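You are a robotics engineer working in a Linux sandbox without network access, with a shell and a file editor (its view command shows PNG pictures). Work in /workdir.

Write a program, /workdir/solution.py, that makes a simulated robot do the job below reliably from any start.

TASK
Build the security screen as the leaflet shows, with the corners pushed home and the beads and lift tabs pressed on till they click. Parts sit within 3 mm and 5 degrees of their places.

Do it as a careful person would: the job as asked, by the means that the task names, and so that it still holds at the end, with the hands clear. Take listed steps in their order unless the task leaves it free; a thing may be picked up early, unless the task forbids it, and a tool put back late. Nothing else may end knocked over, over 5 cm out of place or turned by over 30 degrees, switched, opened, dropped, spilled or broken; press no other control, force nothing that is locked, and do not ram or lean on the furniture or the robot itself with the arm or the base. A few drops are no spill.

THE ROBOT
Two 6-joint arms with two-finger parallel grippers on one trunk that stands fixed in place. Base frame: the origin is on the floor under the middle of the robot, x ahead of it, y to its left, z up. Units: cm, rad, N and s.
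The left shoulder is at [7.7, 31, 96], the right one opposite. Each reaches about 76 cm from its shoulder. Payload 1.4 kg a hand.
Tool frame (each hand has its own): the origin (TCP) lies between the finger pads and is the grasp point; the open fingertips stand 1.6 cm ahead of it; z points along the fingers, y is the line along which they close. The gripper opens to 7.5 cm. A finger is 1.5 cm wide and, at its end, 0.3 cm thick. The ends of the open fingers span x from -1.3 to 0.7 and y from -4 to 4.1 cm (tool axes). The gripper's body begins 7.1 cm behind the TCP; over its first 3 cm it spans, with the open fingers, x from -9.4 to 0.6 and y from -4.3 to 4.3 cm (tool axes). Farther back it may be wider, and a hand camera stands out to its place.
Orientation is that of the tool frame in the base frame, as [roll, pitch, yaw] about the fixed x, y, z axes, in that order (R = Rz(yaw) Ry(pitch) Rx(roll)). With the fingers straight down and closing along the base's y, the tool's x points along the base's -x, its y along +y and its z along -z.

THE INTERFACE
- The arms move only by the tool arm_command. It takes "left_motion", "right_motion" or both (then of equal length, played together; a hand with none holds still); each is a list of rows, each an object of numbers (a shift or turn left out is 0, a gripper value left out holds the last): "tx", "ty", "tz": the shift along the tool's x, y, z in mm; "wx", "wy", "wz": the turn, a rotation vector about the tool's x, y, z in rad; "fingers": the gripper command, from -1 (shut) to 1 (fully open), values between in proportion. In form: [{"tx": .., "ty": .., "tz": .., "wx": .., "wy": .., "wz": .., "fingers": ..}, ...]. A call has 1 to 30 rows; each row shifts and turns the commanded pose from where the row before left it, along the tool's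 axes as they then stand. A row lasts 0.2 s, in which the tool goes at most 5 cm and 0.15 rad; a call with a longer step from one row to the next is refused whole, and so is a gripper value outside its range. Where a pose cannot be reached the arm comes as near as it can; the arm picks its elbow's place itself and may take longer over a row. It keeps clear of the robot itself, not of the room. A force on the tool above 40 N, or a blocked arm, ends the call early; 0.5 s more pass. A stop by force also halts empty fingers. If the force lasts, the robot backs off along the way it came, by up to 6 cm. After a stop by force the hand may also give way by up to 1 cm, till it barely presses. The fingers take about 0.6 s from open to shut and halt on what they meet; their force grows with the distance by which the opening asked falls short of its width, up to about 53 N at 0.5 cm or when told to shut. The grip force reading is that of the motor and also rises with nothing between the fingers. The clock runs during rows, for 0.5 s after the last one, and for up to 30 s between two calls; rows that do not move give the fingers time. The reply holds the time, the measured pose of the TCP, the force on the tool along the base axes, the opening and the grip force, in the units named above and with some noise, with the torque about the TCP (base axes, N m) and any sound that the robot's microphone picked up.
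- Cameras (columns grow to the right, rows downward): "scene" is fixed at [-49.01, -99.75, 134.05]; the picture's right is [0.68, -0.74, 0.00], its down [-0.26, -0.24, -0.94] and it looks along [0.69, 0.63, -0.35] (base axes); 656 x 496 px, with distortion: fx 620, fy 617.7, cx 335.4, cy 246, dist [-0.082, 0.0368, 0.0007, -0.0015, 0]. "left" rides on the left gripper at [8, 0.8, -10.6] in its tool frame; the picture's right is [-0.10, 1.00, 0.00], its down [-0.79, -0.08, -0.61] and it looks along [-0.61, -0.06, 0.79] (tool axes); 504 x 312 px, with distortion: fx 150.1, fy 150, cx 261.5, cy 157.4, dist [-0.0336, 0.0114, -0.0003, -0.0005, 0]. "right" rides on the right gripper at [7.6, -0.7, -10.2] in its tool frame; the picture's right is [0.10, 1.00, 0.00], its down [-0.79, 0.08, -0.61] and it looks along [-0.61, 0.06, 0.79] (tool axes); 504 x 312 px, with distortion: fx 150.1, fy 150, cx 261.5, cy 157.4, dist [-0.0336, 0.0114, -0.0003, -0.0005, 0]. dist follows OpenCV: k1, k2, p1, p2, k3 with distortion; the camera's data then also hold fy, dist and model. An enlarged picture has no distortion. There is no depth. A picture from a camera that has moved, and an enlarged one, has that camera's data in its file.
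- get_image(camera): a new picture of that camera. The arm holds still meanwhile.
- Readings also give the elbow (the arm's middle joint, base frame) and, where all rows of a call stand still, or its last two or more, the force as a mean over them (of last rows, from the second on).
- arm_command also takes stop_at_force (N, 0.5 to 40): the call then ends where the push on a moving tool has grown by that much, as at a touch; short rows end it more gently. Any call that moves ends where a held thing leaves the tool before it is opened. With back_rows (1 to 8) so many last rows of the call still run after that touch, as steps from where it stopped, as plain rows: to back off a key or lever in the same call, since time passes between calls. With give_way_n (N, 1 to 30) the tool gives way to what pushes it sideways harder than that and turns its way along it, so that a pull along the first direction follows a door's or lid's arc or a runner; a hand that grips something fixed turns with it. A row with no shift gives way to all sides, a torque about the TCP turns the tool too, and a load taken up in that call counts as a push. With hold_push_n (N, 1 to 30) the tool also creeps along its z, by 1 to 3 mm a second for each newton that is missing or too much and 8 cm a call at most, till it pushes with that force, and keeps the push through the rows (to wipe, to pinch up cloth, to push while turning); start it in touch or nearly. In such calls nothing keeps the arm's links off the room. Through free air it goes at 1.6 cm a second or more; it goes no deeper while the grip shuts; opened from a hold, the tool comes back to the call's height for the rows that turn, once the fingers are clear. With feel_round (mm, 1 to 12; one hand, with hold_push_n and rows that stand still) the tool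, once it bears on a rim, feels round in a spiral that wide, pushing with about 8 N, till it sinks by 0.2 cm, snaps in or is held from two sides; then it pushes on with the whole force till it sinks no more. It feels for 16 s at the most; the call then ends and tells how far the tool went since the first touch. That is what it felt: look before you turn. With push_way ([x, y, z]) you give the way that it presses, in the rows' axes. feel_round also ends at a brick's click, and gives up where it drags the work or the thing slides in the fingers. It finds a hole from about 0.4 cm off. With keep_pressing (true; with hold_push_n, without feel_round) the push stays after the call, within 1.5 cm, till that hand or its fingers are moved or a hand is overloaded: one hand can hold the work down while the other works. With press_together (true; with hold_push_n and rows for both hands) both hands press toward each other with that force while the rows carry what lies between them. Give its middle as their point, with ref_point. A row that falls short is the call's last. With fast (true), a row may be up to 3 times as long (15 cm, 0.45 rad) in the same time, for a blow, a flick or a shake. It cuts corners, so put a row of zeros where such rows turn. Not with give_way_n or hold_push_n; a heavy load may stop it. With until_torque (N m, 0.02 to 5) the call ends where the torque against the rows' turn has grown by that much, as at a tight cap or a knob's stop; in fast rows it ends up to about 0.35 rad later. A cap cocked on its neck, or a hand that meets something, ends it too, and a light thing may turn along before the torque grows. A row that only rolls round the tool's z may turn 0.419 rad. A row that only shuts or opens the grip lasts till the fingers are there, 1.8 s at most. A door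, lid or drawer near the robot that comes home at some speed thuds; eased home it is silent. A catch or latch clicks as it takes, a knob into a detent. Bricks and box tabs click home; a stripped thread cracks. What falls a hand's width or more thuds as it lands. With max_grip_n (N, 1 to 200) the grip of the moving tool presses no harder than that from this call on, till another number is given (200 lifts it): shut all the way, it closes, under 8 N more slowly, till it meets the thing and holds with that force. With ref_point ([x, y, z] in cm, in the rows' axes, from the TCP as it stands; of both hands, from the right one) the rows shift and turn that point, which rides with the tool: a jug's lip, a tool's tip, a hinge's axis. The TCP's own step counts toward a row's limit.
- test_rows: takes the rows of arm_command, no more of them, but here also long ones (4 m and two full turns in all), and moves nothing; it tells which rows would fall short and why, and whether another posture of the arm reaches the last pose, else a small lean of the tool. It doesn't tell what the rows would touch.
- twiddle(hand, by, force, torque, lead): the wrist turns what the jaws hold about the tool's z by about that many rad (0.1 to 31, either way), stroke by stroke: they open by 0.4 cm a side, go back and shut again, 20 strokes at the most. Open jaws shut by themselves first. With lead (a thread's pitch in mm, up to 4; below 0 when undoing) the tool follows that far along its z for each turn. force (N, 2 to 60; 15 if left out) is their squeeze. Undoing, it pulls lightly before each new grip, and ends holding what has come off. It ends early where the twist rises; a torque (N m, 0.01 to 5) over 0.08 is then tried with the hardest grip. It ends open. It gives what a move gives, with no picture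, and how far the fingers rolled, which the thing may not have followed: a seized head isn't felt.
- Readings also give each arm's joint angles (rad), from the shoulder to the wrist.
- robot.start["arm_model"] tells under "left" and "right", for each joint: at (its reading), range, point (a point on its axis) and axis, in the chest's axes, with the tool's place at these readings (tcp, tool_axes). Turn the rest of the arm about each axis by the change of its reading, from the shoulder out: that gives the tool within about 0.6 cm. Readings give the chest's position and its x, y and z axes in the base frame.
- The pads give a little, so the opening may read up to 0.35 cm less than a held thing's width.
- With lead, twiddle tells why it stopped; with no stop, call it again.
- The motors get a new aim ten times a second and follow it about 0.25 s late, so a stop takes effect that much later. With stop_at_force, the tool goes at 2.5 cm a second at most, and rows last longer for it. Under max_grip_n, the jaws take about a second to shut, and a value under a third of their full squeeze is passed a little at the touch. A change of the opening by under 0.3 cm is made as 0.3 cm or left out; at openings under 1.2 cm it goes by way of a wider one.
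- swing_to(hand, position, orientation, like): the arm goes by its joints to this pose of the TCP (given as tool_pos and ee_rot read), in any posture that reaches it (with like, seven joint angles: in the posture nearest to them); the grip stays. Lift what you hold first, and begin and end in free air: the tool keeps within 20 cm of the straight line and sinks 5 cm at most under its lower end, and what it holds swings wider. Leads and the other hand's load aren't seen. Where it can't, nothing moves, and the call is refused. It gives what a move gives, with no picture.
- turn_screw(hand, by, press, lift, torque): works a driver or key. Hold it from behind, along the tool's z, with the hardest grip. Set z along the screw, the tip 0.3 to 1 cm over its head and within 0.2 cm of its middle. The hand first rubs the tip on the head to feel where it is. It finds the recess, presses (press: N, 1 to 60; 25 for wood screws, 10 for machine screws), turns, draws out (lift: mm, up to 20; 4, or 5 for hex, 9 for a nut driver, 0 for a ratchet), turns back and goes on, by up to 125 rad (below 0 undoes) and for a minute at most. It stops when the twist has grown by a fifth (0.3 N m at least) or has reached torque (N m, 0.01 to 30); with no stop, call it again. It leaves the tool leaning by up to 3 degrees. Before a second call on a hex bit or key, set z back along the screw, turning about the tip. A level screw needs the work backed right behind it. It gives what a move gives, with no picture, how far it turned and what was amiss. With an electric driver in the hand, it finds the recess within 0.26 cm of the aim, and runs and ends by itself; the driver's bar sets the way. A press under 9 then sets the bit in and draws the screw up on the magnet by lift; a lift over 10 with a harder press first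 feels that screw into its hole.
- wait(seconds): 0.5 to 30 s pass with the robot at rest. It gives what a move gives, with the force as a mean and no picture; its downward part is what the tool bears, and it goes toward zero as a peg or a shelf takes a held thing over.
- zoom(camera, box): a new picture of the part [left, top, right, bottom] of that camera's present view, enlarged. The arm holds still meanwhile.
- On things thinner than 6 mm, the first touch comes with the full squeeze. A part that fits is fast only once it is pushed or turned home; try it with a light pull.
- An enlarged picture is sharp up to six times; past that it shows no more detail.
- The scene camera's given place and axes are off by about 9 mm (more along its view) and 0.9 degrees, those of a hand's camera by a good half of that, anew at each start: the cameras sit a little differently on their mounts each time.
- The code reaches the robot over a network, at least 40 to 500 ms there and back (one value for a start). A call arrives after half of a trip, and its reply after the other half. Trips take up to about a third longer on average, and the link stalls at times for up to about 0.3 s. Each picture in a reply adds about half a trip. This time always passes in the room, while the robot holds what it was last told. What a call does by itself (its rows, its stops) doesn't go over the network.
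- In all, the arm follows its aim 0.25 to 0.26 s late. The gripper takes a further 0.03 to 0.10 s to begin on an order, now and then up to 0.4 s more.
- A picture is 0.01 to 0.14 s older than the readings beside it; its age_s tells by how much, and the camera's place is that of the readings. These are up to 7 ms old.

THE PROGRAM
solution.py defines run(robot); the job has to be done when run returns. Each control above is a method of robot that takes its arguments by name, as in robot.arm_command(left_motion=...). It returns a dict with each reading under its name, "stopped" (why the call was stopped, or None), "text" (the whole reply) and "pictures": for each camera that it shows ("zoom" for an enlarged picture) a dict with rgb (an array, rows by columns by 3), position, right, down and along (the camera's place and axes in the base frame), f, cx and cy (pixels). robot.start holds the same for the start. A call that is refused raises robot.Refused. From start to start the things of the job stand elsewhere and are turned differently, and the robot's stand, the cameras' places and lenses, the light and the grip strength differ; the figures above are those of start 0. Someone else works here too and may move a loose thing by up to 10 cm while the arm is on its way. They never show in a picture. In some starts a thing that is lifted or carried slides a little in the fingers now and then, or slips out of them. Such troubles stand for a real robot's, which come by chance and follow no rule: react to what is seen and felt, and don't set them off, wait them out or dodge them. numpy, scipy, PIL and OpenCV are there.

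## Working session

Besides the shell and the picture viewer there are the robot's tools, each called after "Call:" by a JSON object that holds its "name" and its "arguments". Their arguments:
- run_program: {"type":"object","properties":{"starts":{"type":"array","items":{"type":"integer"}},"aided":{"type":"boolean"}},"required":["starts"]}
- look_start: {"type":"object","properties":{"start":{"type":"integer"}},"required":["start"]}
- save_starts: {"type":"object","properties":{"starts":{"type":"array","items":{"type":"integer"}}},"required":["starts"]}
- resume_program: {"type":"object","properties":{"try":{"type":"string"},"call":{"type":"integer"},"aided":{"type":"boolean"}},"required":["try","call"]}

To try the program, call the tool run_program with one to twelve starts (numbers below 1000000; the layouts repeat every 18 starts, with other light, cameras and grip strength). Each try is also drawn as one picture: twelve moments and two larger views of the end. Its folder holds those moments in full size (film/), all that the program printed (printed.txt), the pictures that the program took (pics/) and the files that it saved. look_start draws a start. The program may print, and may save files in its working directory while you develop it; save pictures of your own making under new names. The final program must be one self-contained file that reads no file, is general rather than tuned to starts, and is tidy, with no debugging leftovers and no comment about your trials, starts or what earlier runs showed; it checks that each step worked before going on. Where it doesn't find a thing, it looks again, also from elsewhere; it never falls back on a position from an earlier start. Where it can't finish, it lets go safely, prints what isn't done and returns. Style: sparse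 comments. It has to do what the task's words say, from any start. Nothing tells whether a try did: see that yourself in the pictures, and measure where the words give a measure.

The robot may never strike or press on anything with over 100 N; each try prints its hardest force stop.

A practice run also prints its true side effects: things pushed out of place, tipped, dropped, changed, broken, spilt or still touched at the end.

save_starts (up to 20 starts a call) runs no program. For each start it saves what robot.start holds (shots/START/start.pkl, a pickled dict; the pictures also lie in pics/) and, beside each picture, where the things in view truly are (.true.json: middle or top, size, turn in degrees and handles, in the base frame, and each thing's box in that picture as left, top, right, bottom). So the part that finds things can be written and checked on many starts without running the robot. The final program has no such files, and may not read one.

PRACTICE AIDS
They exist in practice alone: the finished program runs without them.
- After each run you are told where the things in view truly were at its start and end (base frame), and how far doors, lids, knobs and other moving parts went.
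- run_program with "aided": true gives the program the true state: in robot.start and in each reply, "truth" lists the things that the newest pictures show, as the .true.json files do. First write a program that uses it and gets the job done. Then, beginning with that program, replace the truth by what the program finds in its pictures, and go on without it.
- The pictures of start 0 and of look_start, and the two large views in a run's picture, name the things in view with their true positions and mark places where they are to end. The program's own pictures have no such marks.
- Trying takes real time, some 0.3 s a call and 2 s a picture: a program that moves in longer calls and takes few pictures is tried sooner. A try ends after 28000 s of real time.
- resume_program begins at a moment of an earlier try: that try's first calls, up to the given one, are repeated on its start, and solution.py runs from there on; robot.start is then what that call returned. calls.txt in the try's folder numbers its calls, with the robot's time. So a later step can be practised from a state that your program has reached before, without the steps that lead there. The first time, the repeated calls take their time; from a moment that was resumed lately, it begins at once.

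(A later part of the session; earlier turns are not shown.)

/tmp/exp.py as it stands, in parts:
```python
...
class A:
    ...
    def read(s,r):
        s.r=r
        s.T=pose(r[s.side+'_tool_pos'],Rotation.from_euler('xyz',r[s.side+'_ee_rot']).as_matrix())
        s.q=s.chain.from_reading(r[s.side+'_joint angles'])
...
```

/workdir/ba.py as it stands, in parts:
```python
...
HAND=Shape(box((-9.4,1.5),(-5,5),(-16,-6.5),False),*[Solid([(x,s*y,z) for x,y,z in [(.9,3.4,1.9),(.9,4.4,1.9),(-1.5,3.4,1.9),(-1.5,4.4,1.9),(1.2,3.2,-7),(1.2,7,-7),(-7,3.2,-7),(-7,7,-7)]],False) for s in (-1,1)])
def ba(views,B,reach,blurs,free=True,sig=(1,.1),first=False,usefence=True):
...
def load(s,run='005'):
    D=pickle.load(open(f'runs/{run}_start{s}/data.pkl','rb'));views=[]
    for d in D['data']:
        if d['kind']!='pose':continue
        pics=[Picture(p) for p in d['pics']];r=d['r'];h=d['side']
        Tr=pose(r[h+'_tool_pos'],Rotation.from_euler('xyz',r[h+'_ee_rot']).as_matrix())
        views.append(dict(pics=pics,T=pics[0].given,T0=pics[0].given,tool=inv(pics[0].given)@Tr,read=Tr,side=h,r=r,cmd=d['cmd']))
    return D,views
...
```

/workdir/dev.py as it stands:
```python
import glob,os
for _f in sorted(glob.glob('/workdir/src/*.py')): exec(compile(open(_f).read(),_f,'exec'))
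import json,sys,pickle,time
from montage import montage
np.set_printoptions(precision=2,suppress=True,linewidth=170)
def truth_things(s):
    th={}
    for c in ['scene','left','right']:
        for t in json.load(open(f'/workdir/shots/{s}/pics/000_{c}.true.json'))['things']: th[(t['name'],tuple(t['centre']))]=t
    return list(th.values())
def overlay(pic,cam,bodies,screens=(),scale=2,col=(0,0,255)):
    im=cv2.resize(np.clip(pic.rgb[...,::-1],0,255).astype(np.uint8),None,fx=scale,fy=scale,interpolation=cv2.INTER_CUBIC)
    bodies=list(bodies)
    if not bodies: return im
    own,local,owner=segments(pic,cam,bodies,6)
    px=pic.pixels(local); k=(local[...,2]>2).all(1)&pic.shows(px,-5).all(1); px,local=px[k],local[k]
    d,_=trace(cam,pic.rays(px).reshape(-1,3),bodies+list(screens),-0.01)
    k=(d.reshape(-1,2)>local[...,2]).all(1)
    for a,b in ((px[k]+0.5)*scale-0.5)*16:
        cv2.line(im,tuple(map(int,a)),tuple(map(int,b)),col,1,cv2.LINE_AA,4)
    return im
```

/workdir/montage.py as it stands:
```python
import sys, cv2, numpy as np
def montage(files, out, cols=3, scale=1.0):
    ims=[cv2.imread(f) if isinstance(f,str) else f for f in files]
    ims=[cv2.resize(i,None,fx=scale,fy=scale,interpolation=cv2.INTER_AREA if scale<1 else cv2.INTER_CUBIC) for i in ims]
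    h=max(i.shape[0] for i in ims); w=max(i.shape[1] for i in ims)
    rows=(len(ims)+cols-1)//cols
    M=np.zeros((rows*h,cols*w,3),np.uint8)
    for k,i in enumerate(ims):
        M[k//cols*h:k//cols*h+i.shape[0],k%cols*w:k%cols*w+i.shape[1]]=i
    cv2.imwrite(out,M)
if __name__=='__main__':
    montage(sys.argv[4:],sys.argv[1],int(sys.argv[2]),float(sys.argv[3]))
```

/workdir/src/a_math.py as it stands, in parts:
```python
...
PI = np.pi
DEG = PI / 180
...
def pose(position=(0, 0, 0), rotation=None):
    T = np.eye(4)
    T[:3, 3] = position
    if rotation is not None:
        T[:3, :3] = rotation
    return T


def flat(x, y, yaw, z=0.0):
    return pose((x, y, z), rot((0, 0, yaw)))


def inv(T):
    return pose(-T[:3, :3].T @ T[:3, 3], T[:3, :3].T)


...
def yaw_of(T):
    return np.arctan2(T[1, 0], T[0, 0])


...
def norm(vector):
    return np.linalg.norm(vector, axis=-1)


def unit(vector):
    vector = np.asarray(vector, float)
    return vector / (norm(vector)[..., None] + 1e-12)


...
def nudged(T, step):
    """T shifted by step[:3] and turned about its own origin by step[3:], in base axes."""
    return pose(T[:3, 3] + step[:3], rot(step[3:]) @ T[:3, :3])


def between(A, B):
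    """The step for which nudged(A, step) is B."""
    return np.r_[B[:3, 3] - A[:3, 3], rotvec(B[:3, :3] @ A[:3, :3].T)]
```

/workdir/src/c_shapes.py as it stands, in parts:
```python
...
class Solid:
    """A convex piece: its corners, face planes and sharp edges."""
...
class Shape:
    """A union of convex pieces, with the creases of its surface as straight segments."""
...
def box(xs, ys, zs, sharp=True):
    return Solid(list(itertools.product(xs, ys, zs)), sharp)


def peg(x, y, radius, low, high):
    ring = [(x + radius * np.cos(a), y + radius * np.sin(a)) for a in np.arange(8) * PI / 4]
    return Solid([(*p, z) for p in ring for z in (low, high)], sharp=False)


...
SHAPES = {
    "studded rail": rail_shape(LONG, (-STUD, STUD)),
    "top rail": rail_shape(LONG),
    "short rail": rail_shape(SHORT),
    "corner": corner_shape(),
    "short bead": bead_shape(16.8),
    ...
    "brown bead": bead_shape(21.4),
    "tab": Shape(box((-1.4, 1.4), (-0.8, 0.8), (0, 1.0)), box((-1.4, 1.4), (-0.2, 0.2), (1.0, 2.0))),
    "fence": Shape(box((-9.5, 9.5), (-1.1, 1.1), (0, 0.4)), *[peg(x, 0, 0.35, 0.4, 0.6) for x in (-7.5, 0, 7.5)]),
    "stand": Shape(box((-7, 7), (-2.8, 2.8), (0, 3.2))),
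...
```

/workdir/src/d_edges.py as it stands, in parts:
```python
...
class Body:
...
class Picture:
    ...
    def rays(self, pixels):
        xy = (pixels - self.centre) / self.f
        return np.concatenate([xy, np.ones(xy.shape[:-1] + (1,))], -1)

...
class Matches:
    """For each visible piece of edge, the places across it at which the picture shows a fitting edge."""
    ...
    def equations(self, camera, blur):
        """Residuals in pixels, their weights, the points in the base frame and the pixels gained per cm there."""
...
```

View /workdir/v/a.png

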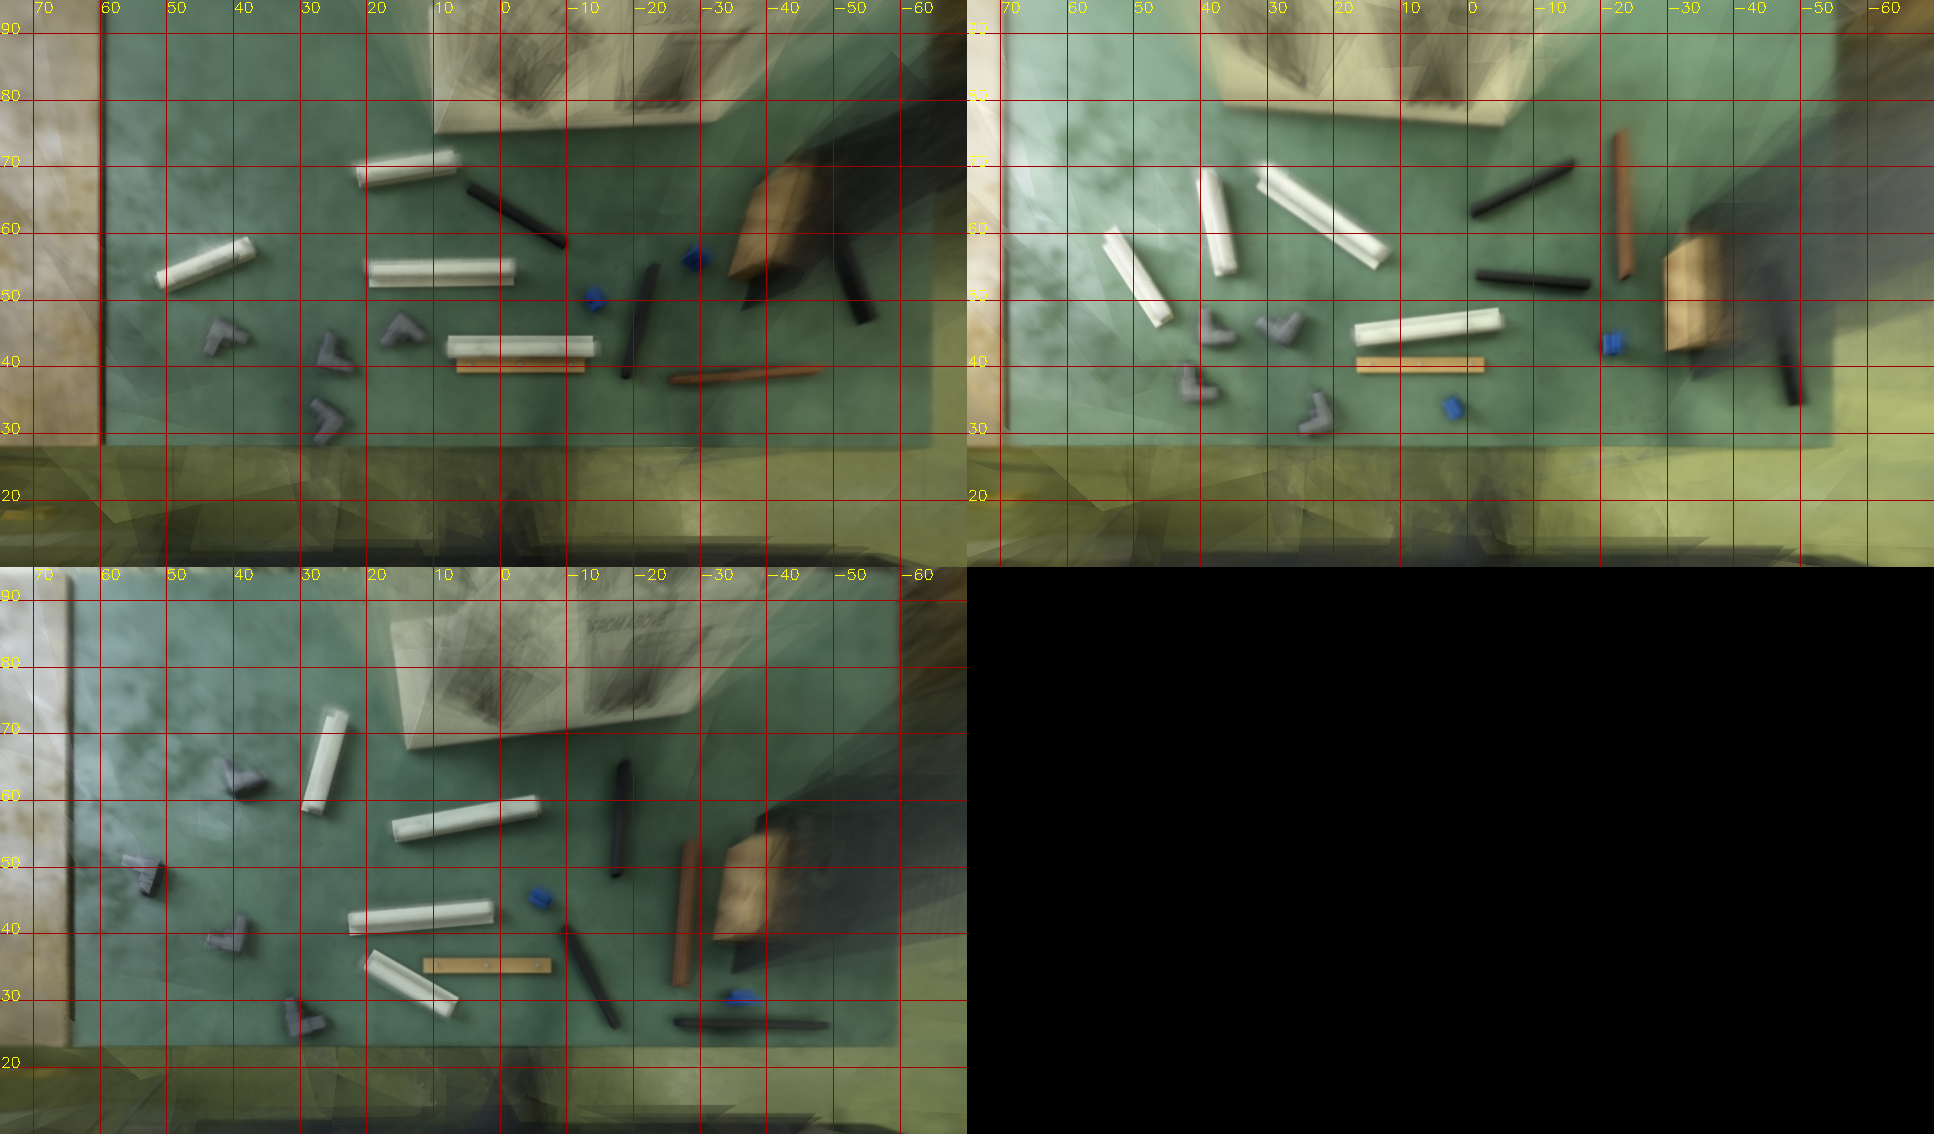

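View /workdir/v/b.png

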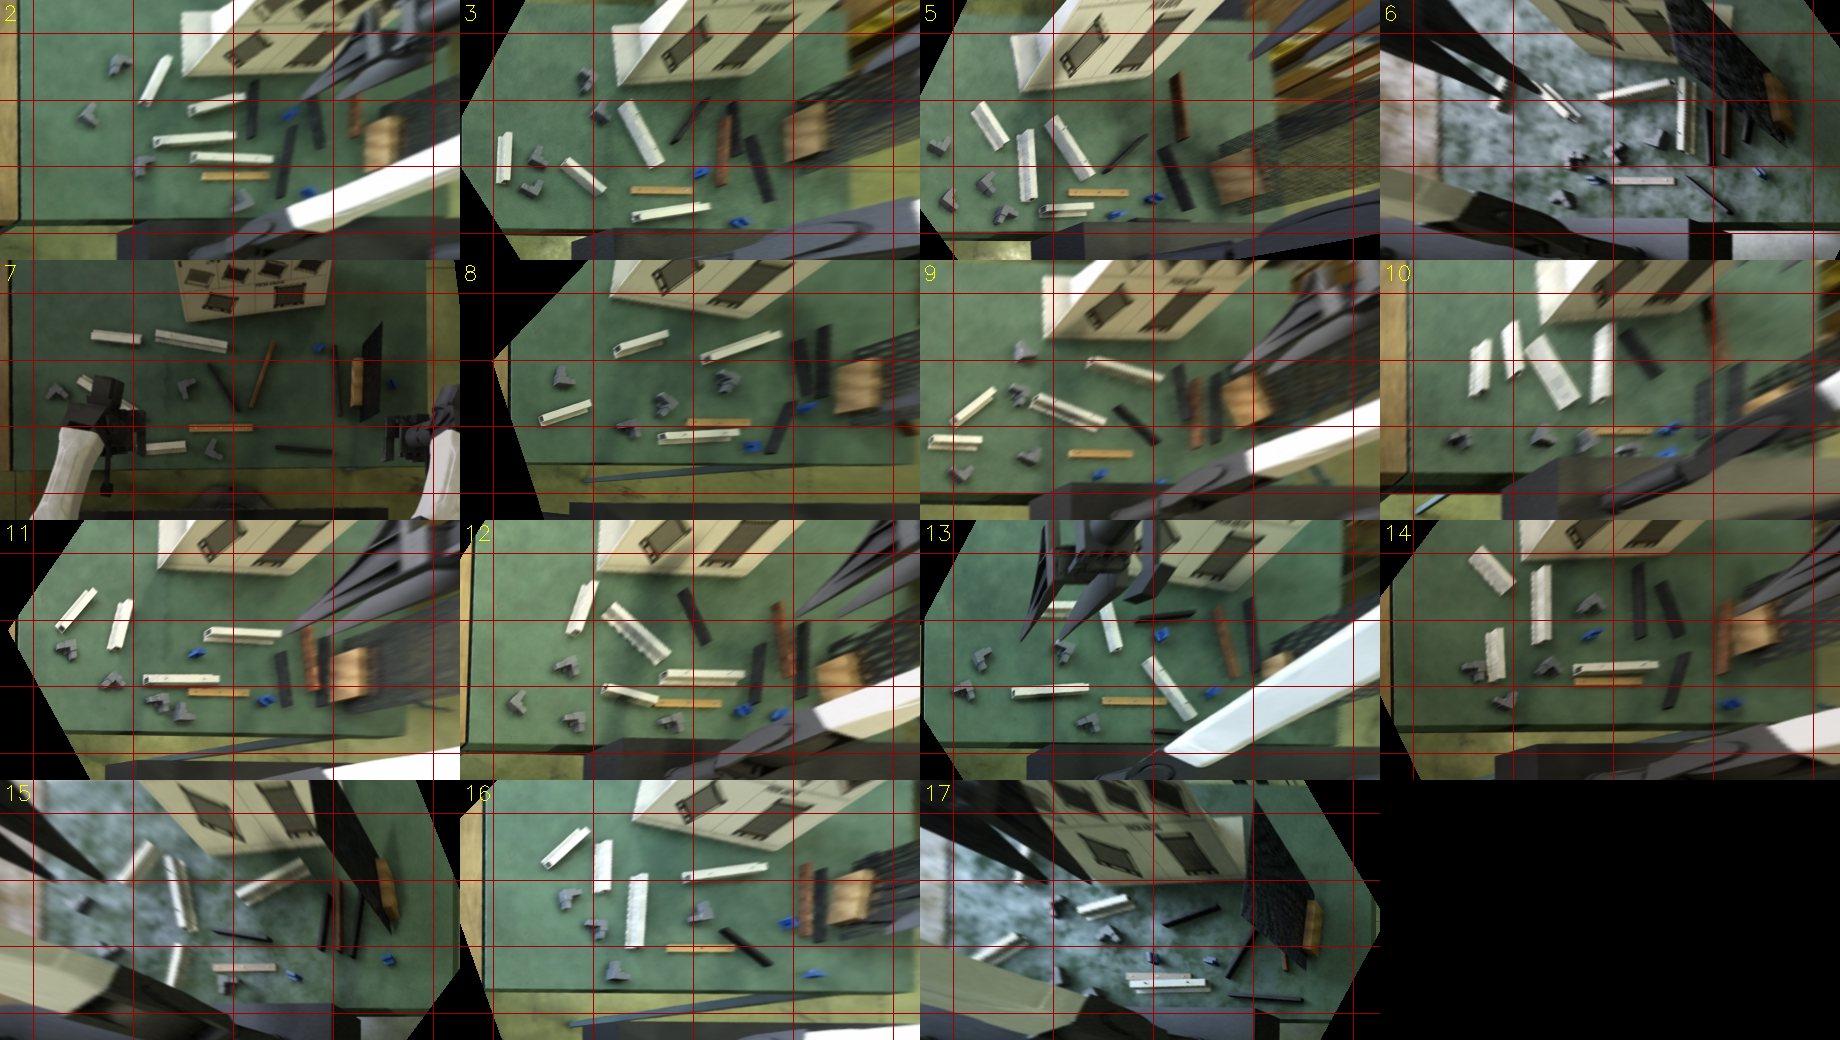

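```bash
cd /workdir
python3 - <<'EOF'
import re
s=open('/workdir/src/c_shapes.py').read()
s=s.replace('box((-8, 8), (-1, 1), (0, 0.4)), *[peg(x, 0, 0.35, 0.4, 0.6) for x in (-6, 0, 6)]','box((-9.5, 9.5), (-1.1, 1.1), (0, 0.4)), *[peg(x, 0, 0.35, 0.4, 0.6) for x in (-7.5, 0, 7.5)]')
s=s.replace('(0, 0.8)), box((-1.4, 1.4), (-0.2, 0.2), (0.8, 2.0))','(0, 1.0)), box((-1.4, 1.4), (-0.2, 0.2), (1.0, 2.0))')
open('/workdir/src/c_shapes.py','w').write(s)
EOF
cat > dims.py <<'EOF'
from ba import *
acc={};cols={}
for s,F in ((0,(40.1,-3)),(1,(40.2,7.1)),(4,(35.2,1.9))):
    D,views=load(s);Bs,V=pickle.load(open(f'/tmp/ba{s}.pkl','rb'))
    B=[Body(n,T) for n,T in Bs if n!='fence']+[Body('fence',flat(*F,-PI/2,74))]
    for b in B:b.T0=b.T.copy()
    for v,u in zip(views,V): v['T']=u['T']
    ba(views,B,6,[3,2,1.5,1,1]);ba(views,B,3,[1,1]);print(B[-1].T[:3,3],yaw_of(B[-1].T)/DEG)
    pickle.dump(([(b.name,b.T) for b in B],[{k:x for k,x in v.items() if k not in('pics','m')} for v in views]),open(f'/tmp/ba{s}.pkl','wb'))
    for v in views:
        for p in v['pics'][1:]:
            m=Matches(p,v['T'],B,[Body('hand',v['T']@v['tool'],HAND)],4);r,w,P,G=m.equations(v['T'],1.5)
            for i in range(len(r)):
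                b=B[m.owner[i]];E=b.shape.edges
                if norm(G[i])<(11 if b.name not in('stand','mesh') else 5): continue
                d=unit(E[:,1]-E[:,0]);k=np.argmin(norm(np.cross(m.point[i]-E[:,0],d))+1e-3*norm(m.point[i]-E.mean(1)))
                acc.setdefault((b.name,k),[]).append((*(G[i]@b.T[:3,:3]),r[i],w[i]))
for (n,k),a in sorted(acc.items()):
    a=np.array(a)
    if a[:,4].sum()<25 or n in('short rail','studded rail','black bead','brown bead'): continue
    H=a[:,:3].T@(a[:,:3]*a[:,4:])+np.eye(3)*100;x=np.linalg.solve(H,a[:,:3].T@(a[:,3]*a[:,4]))
    if norm(x)>0.045: print(n,SHAPES[n].edges[k].mean(0),x,int(a[:,4].sum()))
d=pickle.load(open('shots/0/start.pkl','rb'))['pictures']['scene'];p=Picture(d)
for px in [(357,347),(243,415),(45,238),(252,343)]:
    r=p.given[:3,:3]@p.rays(np.array(px,float));print(px,d['position']+r*(89.3-d['position'][2])/r[2])
EOF
python3 dims.py
```

```text
rms 0.5092961982269298 q [0.66 0.73 0.76 0.79]
rms 0.4898244547175593 q [0.67 0.74 0.77 0.79]
[40.33 -3.02 74.  ] -90.04703296327611
rms 0.561704828731568 q [0.57 0.71 0.74 0.77]
rms 0.5592840106687674 q [0.57 0.71 0.74 0.77]
[40.34  7.05 74.  ] -89.98392484219296
rms 0.4925784828934686 q [0.51 0.73 0.77 0.8 ]
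rms 0.48753136839193384 q [0.52 0.73 0.77 0.8 ]
[35.31  1.98 74.  ] -89.97081984924051
corner [ 4.15 -0.78  0.7 ] [ 0.04  0.03 -0.  ] 34
corner [-0.78  4.15  0.7 ] [0.03 0.05 0.  ] 25
corner [0.   2.2  1.18] [-0.   -0.02  0.04] 57
corner [0.78 4.15 0.7 ] [-0.02  0.04  0.  ] 38
fence [ 0.  -1.1  0. ] [ 0.    0.04 -0.02] 685
fence [0.  1.1 0. ] [ 0.   -0.    0.09] 203
fence [9.5 0.  0. ] [-0.05 -0.   -0.02] 44
fence [9.5 0.  0.4] [ 0.01 -0.    0.05] 142
mesh [ 0.   -8.35  0.  ] [-0.    0.09  0.03] 94
mesh [0.   8.35 0.  ] [ 0.    0.03 -0.06] 85
mesh [0.   8.35 0.2 ] [-0.    0.02 -0.06] 70
mesh [11.85  0.    0.  ] [ 0.02 -0.    0.09] 175
short bead [ 0.   -0.55  0.12] [-0.   -0.02  0.05] 33
short bead [0.   0.43 0.  ] [0.   0.04 0.04] 216
short bead [0.   0.43 1.2 ] [ 0.    0.06 -0.03] 517
stand [-7.  0.  0.] [ 0.04 -0.   -0.05] 45
stand [-7.   2.8  1.6] [-0.01 -0.06  0.  ] 56
stand [7.  2.8 1.6] [-0.02  0.06 -0.  ] 70
tab [ 0.  -0.2  2. ] [ 0.    0.11 -0.02] 90
tab [-1.4  0.2  1.5] [ 0.02 -0.04 -0.  ] 51
tab [0.  0.2 1. ] [ 0.   -0.06  0.  ] 78
tab [ 1.4 -0.2  1.5] [-0.05  0.03 -0.  ] 34
tab [1.4 0.2 1.5] [-0.03 -0.06 -0.  ] 55
top rail [-10.8  -1.    0.7] [ 0.05 -0.02 -0.  ] 26
top rail [-10.8   1.6   0. ] [-0.01 -0.    0.17] 37
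top rail [0.   1.   0.25] [-0.   -0.02 -0.06] 448
top rail [0.  2.2 0. ] [ 0.   -0.    0.17] 720
(357, 347) [ 10.48 -49.42  89.3 ]
(243, 415) [-10.82 -49.86  89.3 ]
(45, 238) [ 0.53 29.2  89.3 ]
(252, 343) [  1.08 -37.47  89.3 ]
```

```bash
cd /workdir; cat > fingfit.py <<'EOF'
from dev import *
from scipy.optimize import least_squares
def finger(p,s):
    t0,t1,zk,t2,z2,g0,g1,g2,xb,g3=p
    lv=[(1.6,g0,t0,-0.57),(zk,g1,t1,-0.57-xb*(1.6-zk)),(z2,g2,t2,-0.57-xb*(1.6-z2)),(-7.1,g3,2.25,-9.5)]
    return Shape(*[Solid([(x,s*y,z) for z,a,b,back in pair for y in (a,b) for x in (0.57,back)]) for pair in zip(lv,lv[1:])])
sets=[]
for s in (0,1,4):
    D=pickle.load(open(f'runs/005_start{s}/data.pkl','rb'))['data']
    for h in ('left','right'):
        ds=[d for d in D if d['kind']=='finger' and d['side']==h]
        r=ds[0]['r'];Tr=pose(r[h+'_tool_pos'],Rotation.from_euler('xyz',r[h+'_ee_rot']).as_matrix())
        M=inv(Tr)@Picture(ds[0]['pics'][0]).given
        sets.append(dict(M=M,M0=M,pics=[(d['r'][h+'_width'],Picture(p)) for d in ds for p in d['pics'][:1]]))
print([w for w,_ in sets[0]['pics']])
def fit(p,stages,show=False):
    F=[finger(p,s) for s in (-1,1)];tot=0;ims=[]
    for S in sets:
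        M=S['M']
        for reach,blurs in stages:
            ms=[Matches(pic,M,[Body('finger',pose((0,s*w/2,0)),f) for s,f in zip((-1,1),F)],[],reach) for w,pic in S['pics']]
            for blur in blurs:
                H=np.diag([1/.3**2]*3+[1/.008**2]*3);g=H@between(M,S['M0']);q=n=0
                for m in ms:
                    r,w,P,G=m.equations(M,blur);w=w*m.outline;q+=(w*np.exp(-r**2/2)).sum();n+=(m.weight*m.outline).sum();J=-np.c_[G,np.cross(P-M[:3,3],G)];w=w/blur**2/10
                    H+=J.T@(J*w[:,None]);g+=J.T@(w*r)
                M=nudged(M,np.linalg.solve(H,g))
        tot+=q/n
        if show: S['M']=M;print(between(S['M0'],M)*[1,1,1,57,57,57],q/n);ims+=[overlay(m.picture,M,m.bodies) for m in ms]
    return (tot/6,ims) if show else tot/6
p=np.array([.2,.65,-1.1,2.2,-4.7,0,0,.1,.8,.2])
fit(p,[(25,[15,12,9,7,5]),(8,[4,3,2,1.5,1]),(4,[1.5,1,1])],True)
st=[(5,[2,1.5,1.2])];best=fit(p,st);step=np.array([.03,.05,.2,.1,.3,.03,.03,.05,.05,.1])
for it in range(5):
    for i in range(9):
        for s in (1,-1):
            while True:
                q=p.copy();q[i]+=s*step[i];v=fit(q,st)
                if v<=best+2e-4:break
                p,best=q,v
    print(p,best);step*=0.7
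    if it in (0,4):_,ims=fit(p,[(8,[4,3,2,1.5,1]),(4,[1.5,1,1])],True)
montage([ims[i] for i in (0,2,13,19)],'v/a.png',2)
EOF
time python3 fingfit.py
```

```text
[7.49, 3.8, 1.9, 0.0]
[-0.13  0.2  -0.07  0.34 -0.4   0.1 ] 0.5249046805768454
[ 0.32 -0.33 -0.55 -0.37 -0.09 -0.17] 0.35246013719166736
[-0.04  0.24 -0.2   0.08 -0.32 -0.02] 0.4909486208812094
[-0.06  0.27 -0.02  0.25 -0.23 -0.13] 0.4726993842743309
[-0.29 -0.07  0.41  0.26 -0.6  -0.08] 0.5336524288560289
[-0.55 -0.09  0.86  0.09 -0.59  0.05] 0.52932980035162
[ 0.23  0.75 -1.1   2.2  -4.7   0.    0.03  0.1   0.85  0.2 ] 0.5491183244723655
[-0.15  0.22 -0.11  0.33  0.08  0.21] 0.624339381441234
[ 0.3  -0.32 -0.54 -0.27  0.37 -0.15] 0.3591862436267409
[-0.03  0.27 -0.25  0.1   0.    0.09] 0.5888770013836468
[-0.04  0.27 -0.08  0.28  0.1  -0.15] 0.565064027724619
[-0.3  -0.09  0.38  0.25 -0.11 -0.19] 0.6134052625154274
[-0.53 -0.05  0.84  0.12 -0.23  0.28] 0.5794945282608367
[ 0.27  0.75 -1.1   2.27 -4.7  -0.02  0.03  0.1   0.85  0.2 ] 0.5837196683682769
[ 0.27  0.75 -1.1   2.27 -4.7  -0.02  0.04  0.1   0.87  0.2 ] 0.5891221715826905
[ 0.27  0.75 -1.1   2.24 -4.7  -0.01  0.05  0.12  0.87  0.2 ] 0.5966510537178514
[ 0.28  0.75 -1.1   2.24 -4.7  -0.01  0.05  0.12  0.87  0.2 ] 0.5978402480332752
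[-0.13  0.24 -0.1   0.37  0.05  0.26] 0.6875280732298588
[ 0.32 -0.31 -0.53 -0.23  0.36 -0.09] 0.33676714307294303
[-0.01  0.26 -0.24  0.1  -0.03  0.04] 0.6497330244658479
[-0.01  0.27 -0.07  0.3   0.07 -0.12] 0.6252694020076378
[-0.27 -0.09  0.39  0.27 -0.14 -0.22] 0.6749406675154602
[-0.51 -0.06  0.85  0.09 -0.24  0.27] 0.6347942298188528
real	0m11.796s
user	0m11.449s
sys	0m0.394s
```

View /workdir/v/a.png

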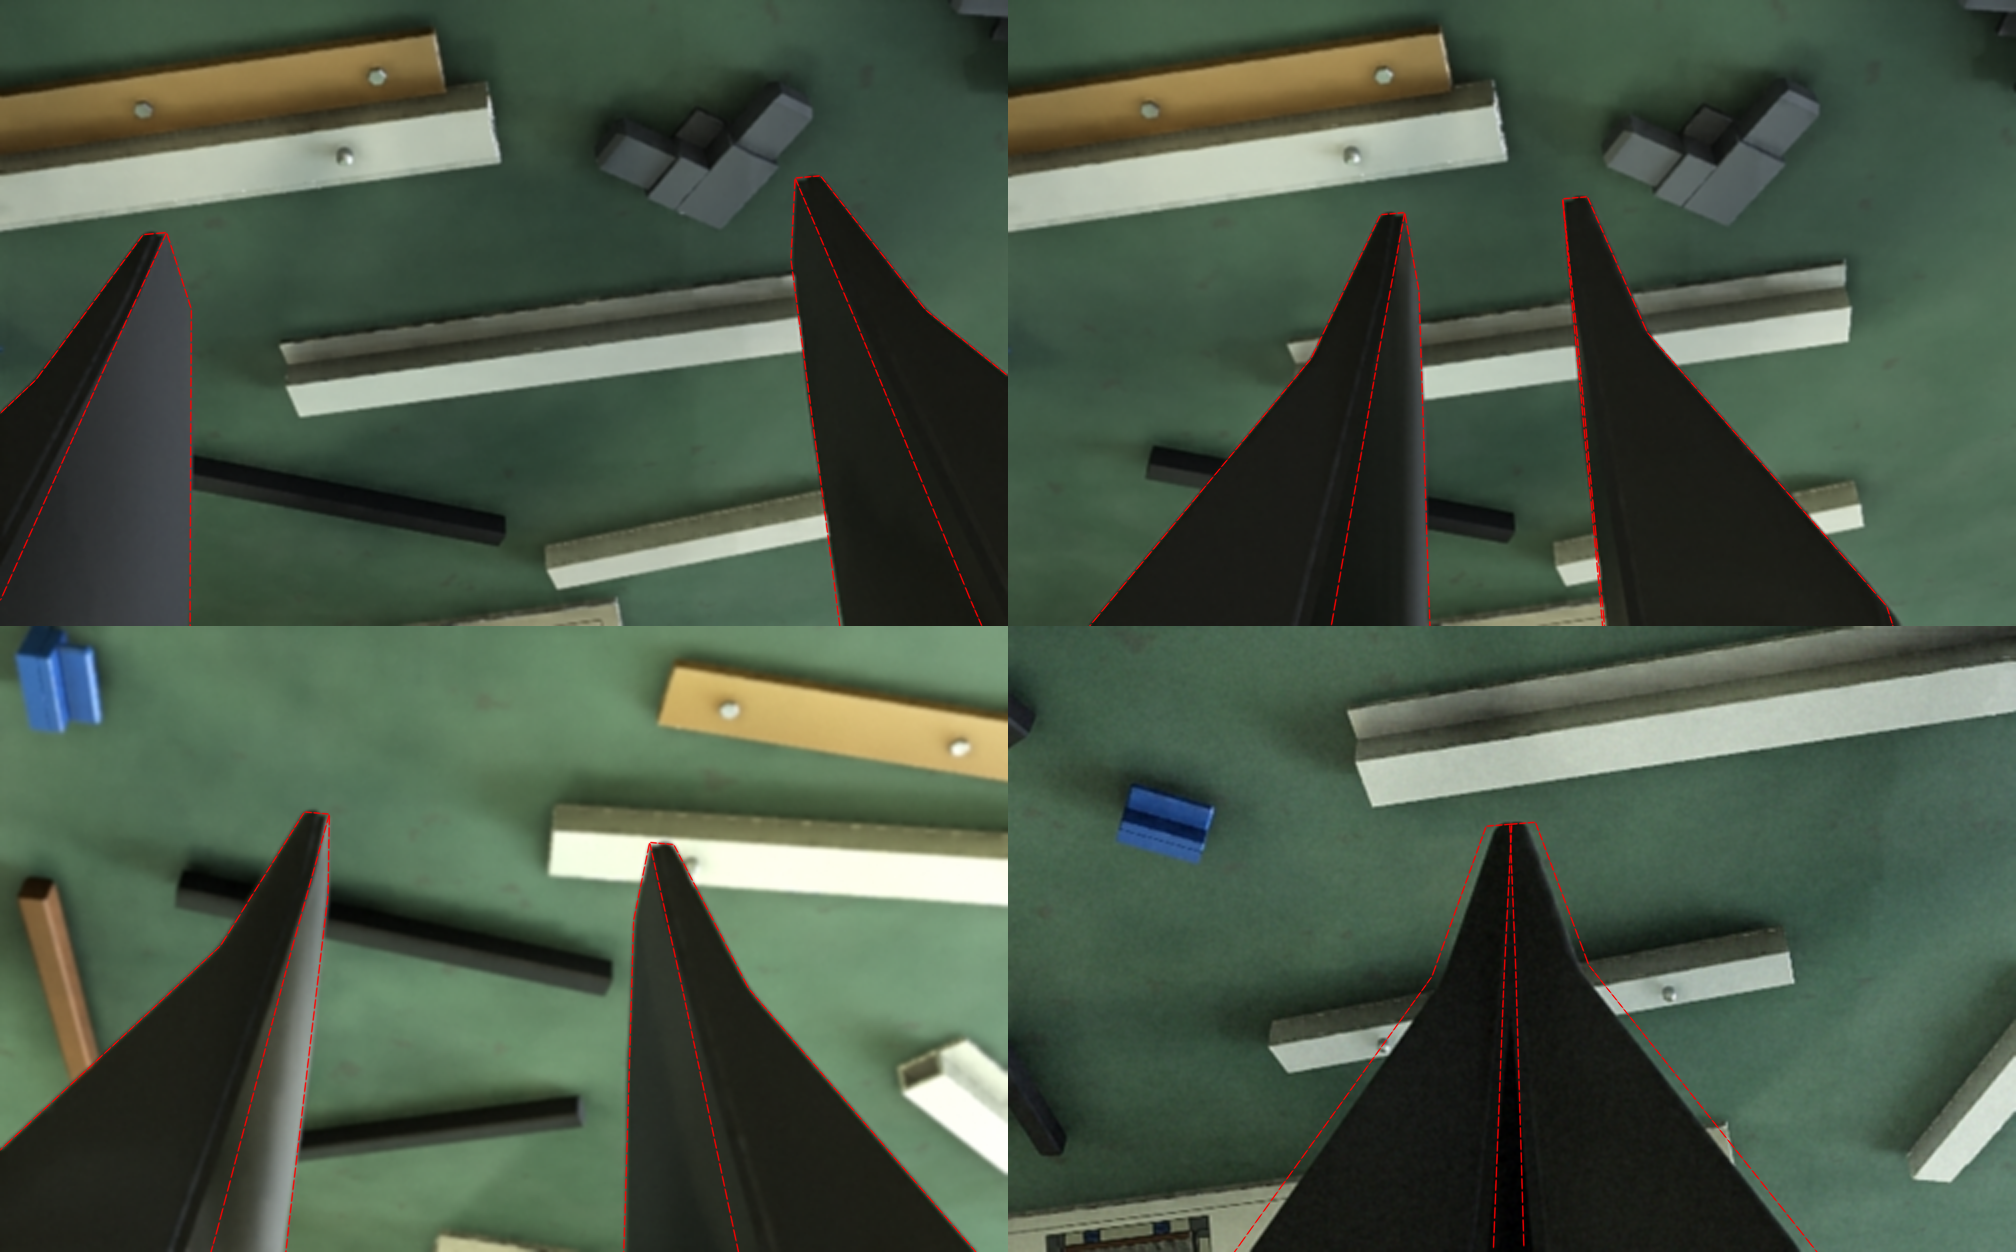

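```bash
cd /workdir; sed -i "s/for d in ds for p in d\['pics'\]\[:1\]/for d in ds[:3] for p in d['pics'][:1]/; s/for i in (0,2,13,19)\],'v\/a.png',2/for i in (3,5)],'v\/a.png',2,0.7/" fingfit.py; python3 fingfit.py | tail -7
```

```text
[ 0.27  0.75 -1.1   2.23 -4.7  -0.    0.02  0.59  0.84  0.2 ] 0.6833408184408097
[-0.12  0.21 -0.1   0.34  0.02  0.15] 0.7999578734873084
[ 0.36 -0.28 -0.53 -0.25  0.19  0.03] 0.31748264938888704
[-0.    0.26 -0.24  0.12 -0.07  0.05] 0.7640792659876309
[-0.01  0.28 -0.07  0.29  0.05 -0.09] 0.7373005410724284
[-0.28 -0.08  0.39  0.28 -0.15 -0.19] 0.775747980992817
[-0.52 -0.06  0.85  0.08 -0.25  0.26] 0.7483492009057008
```

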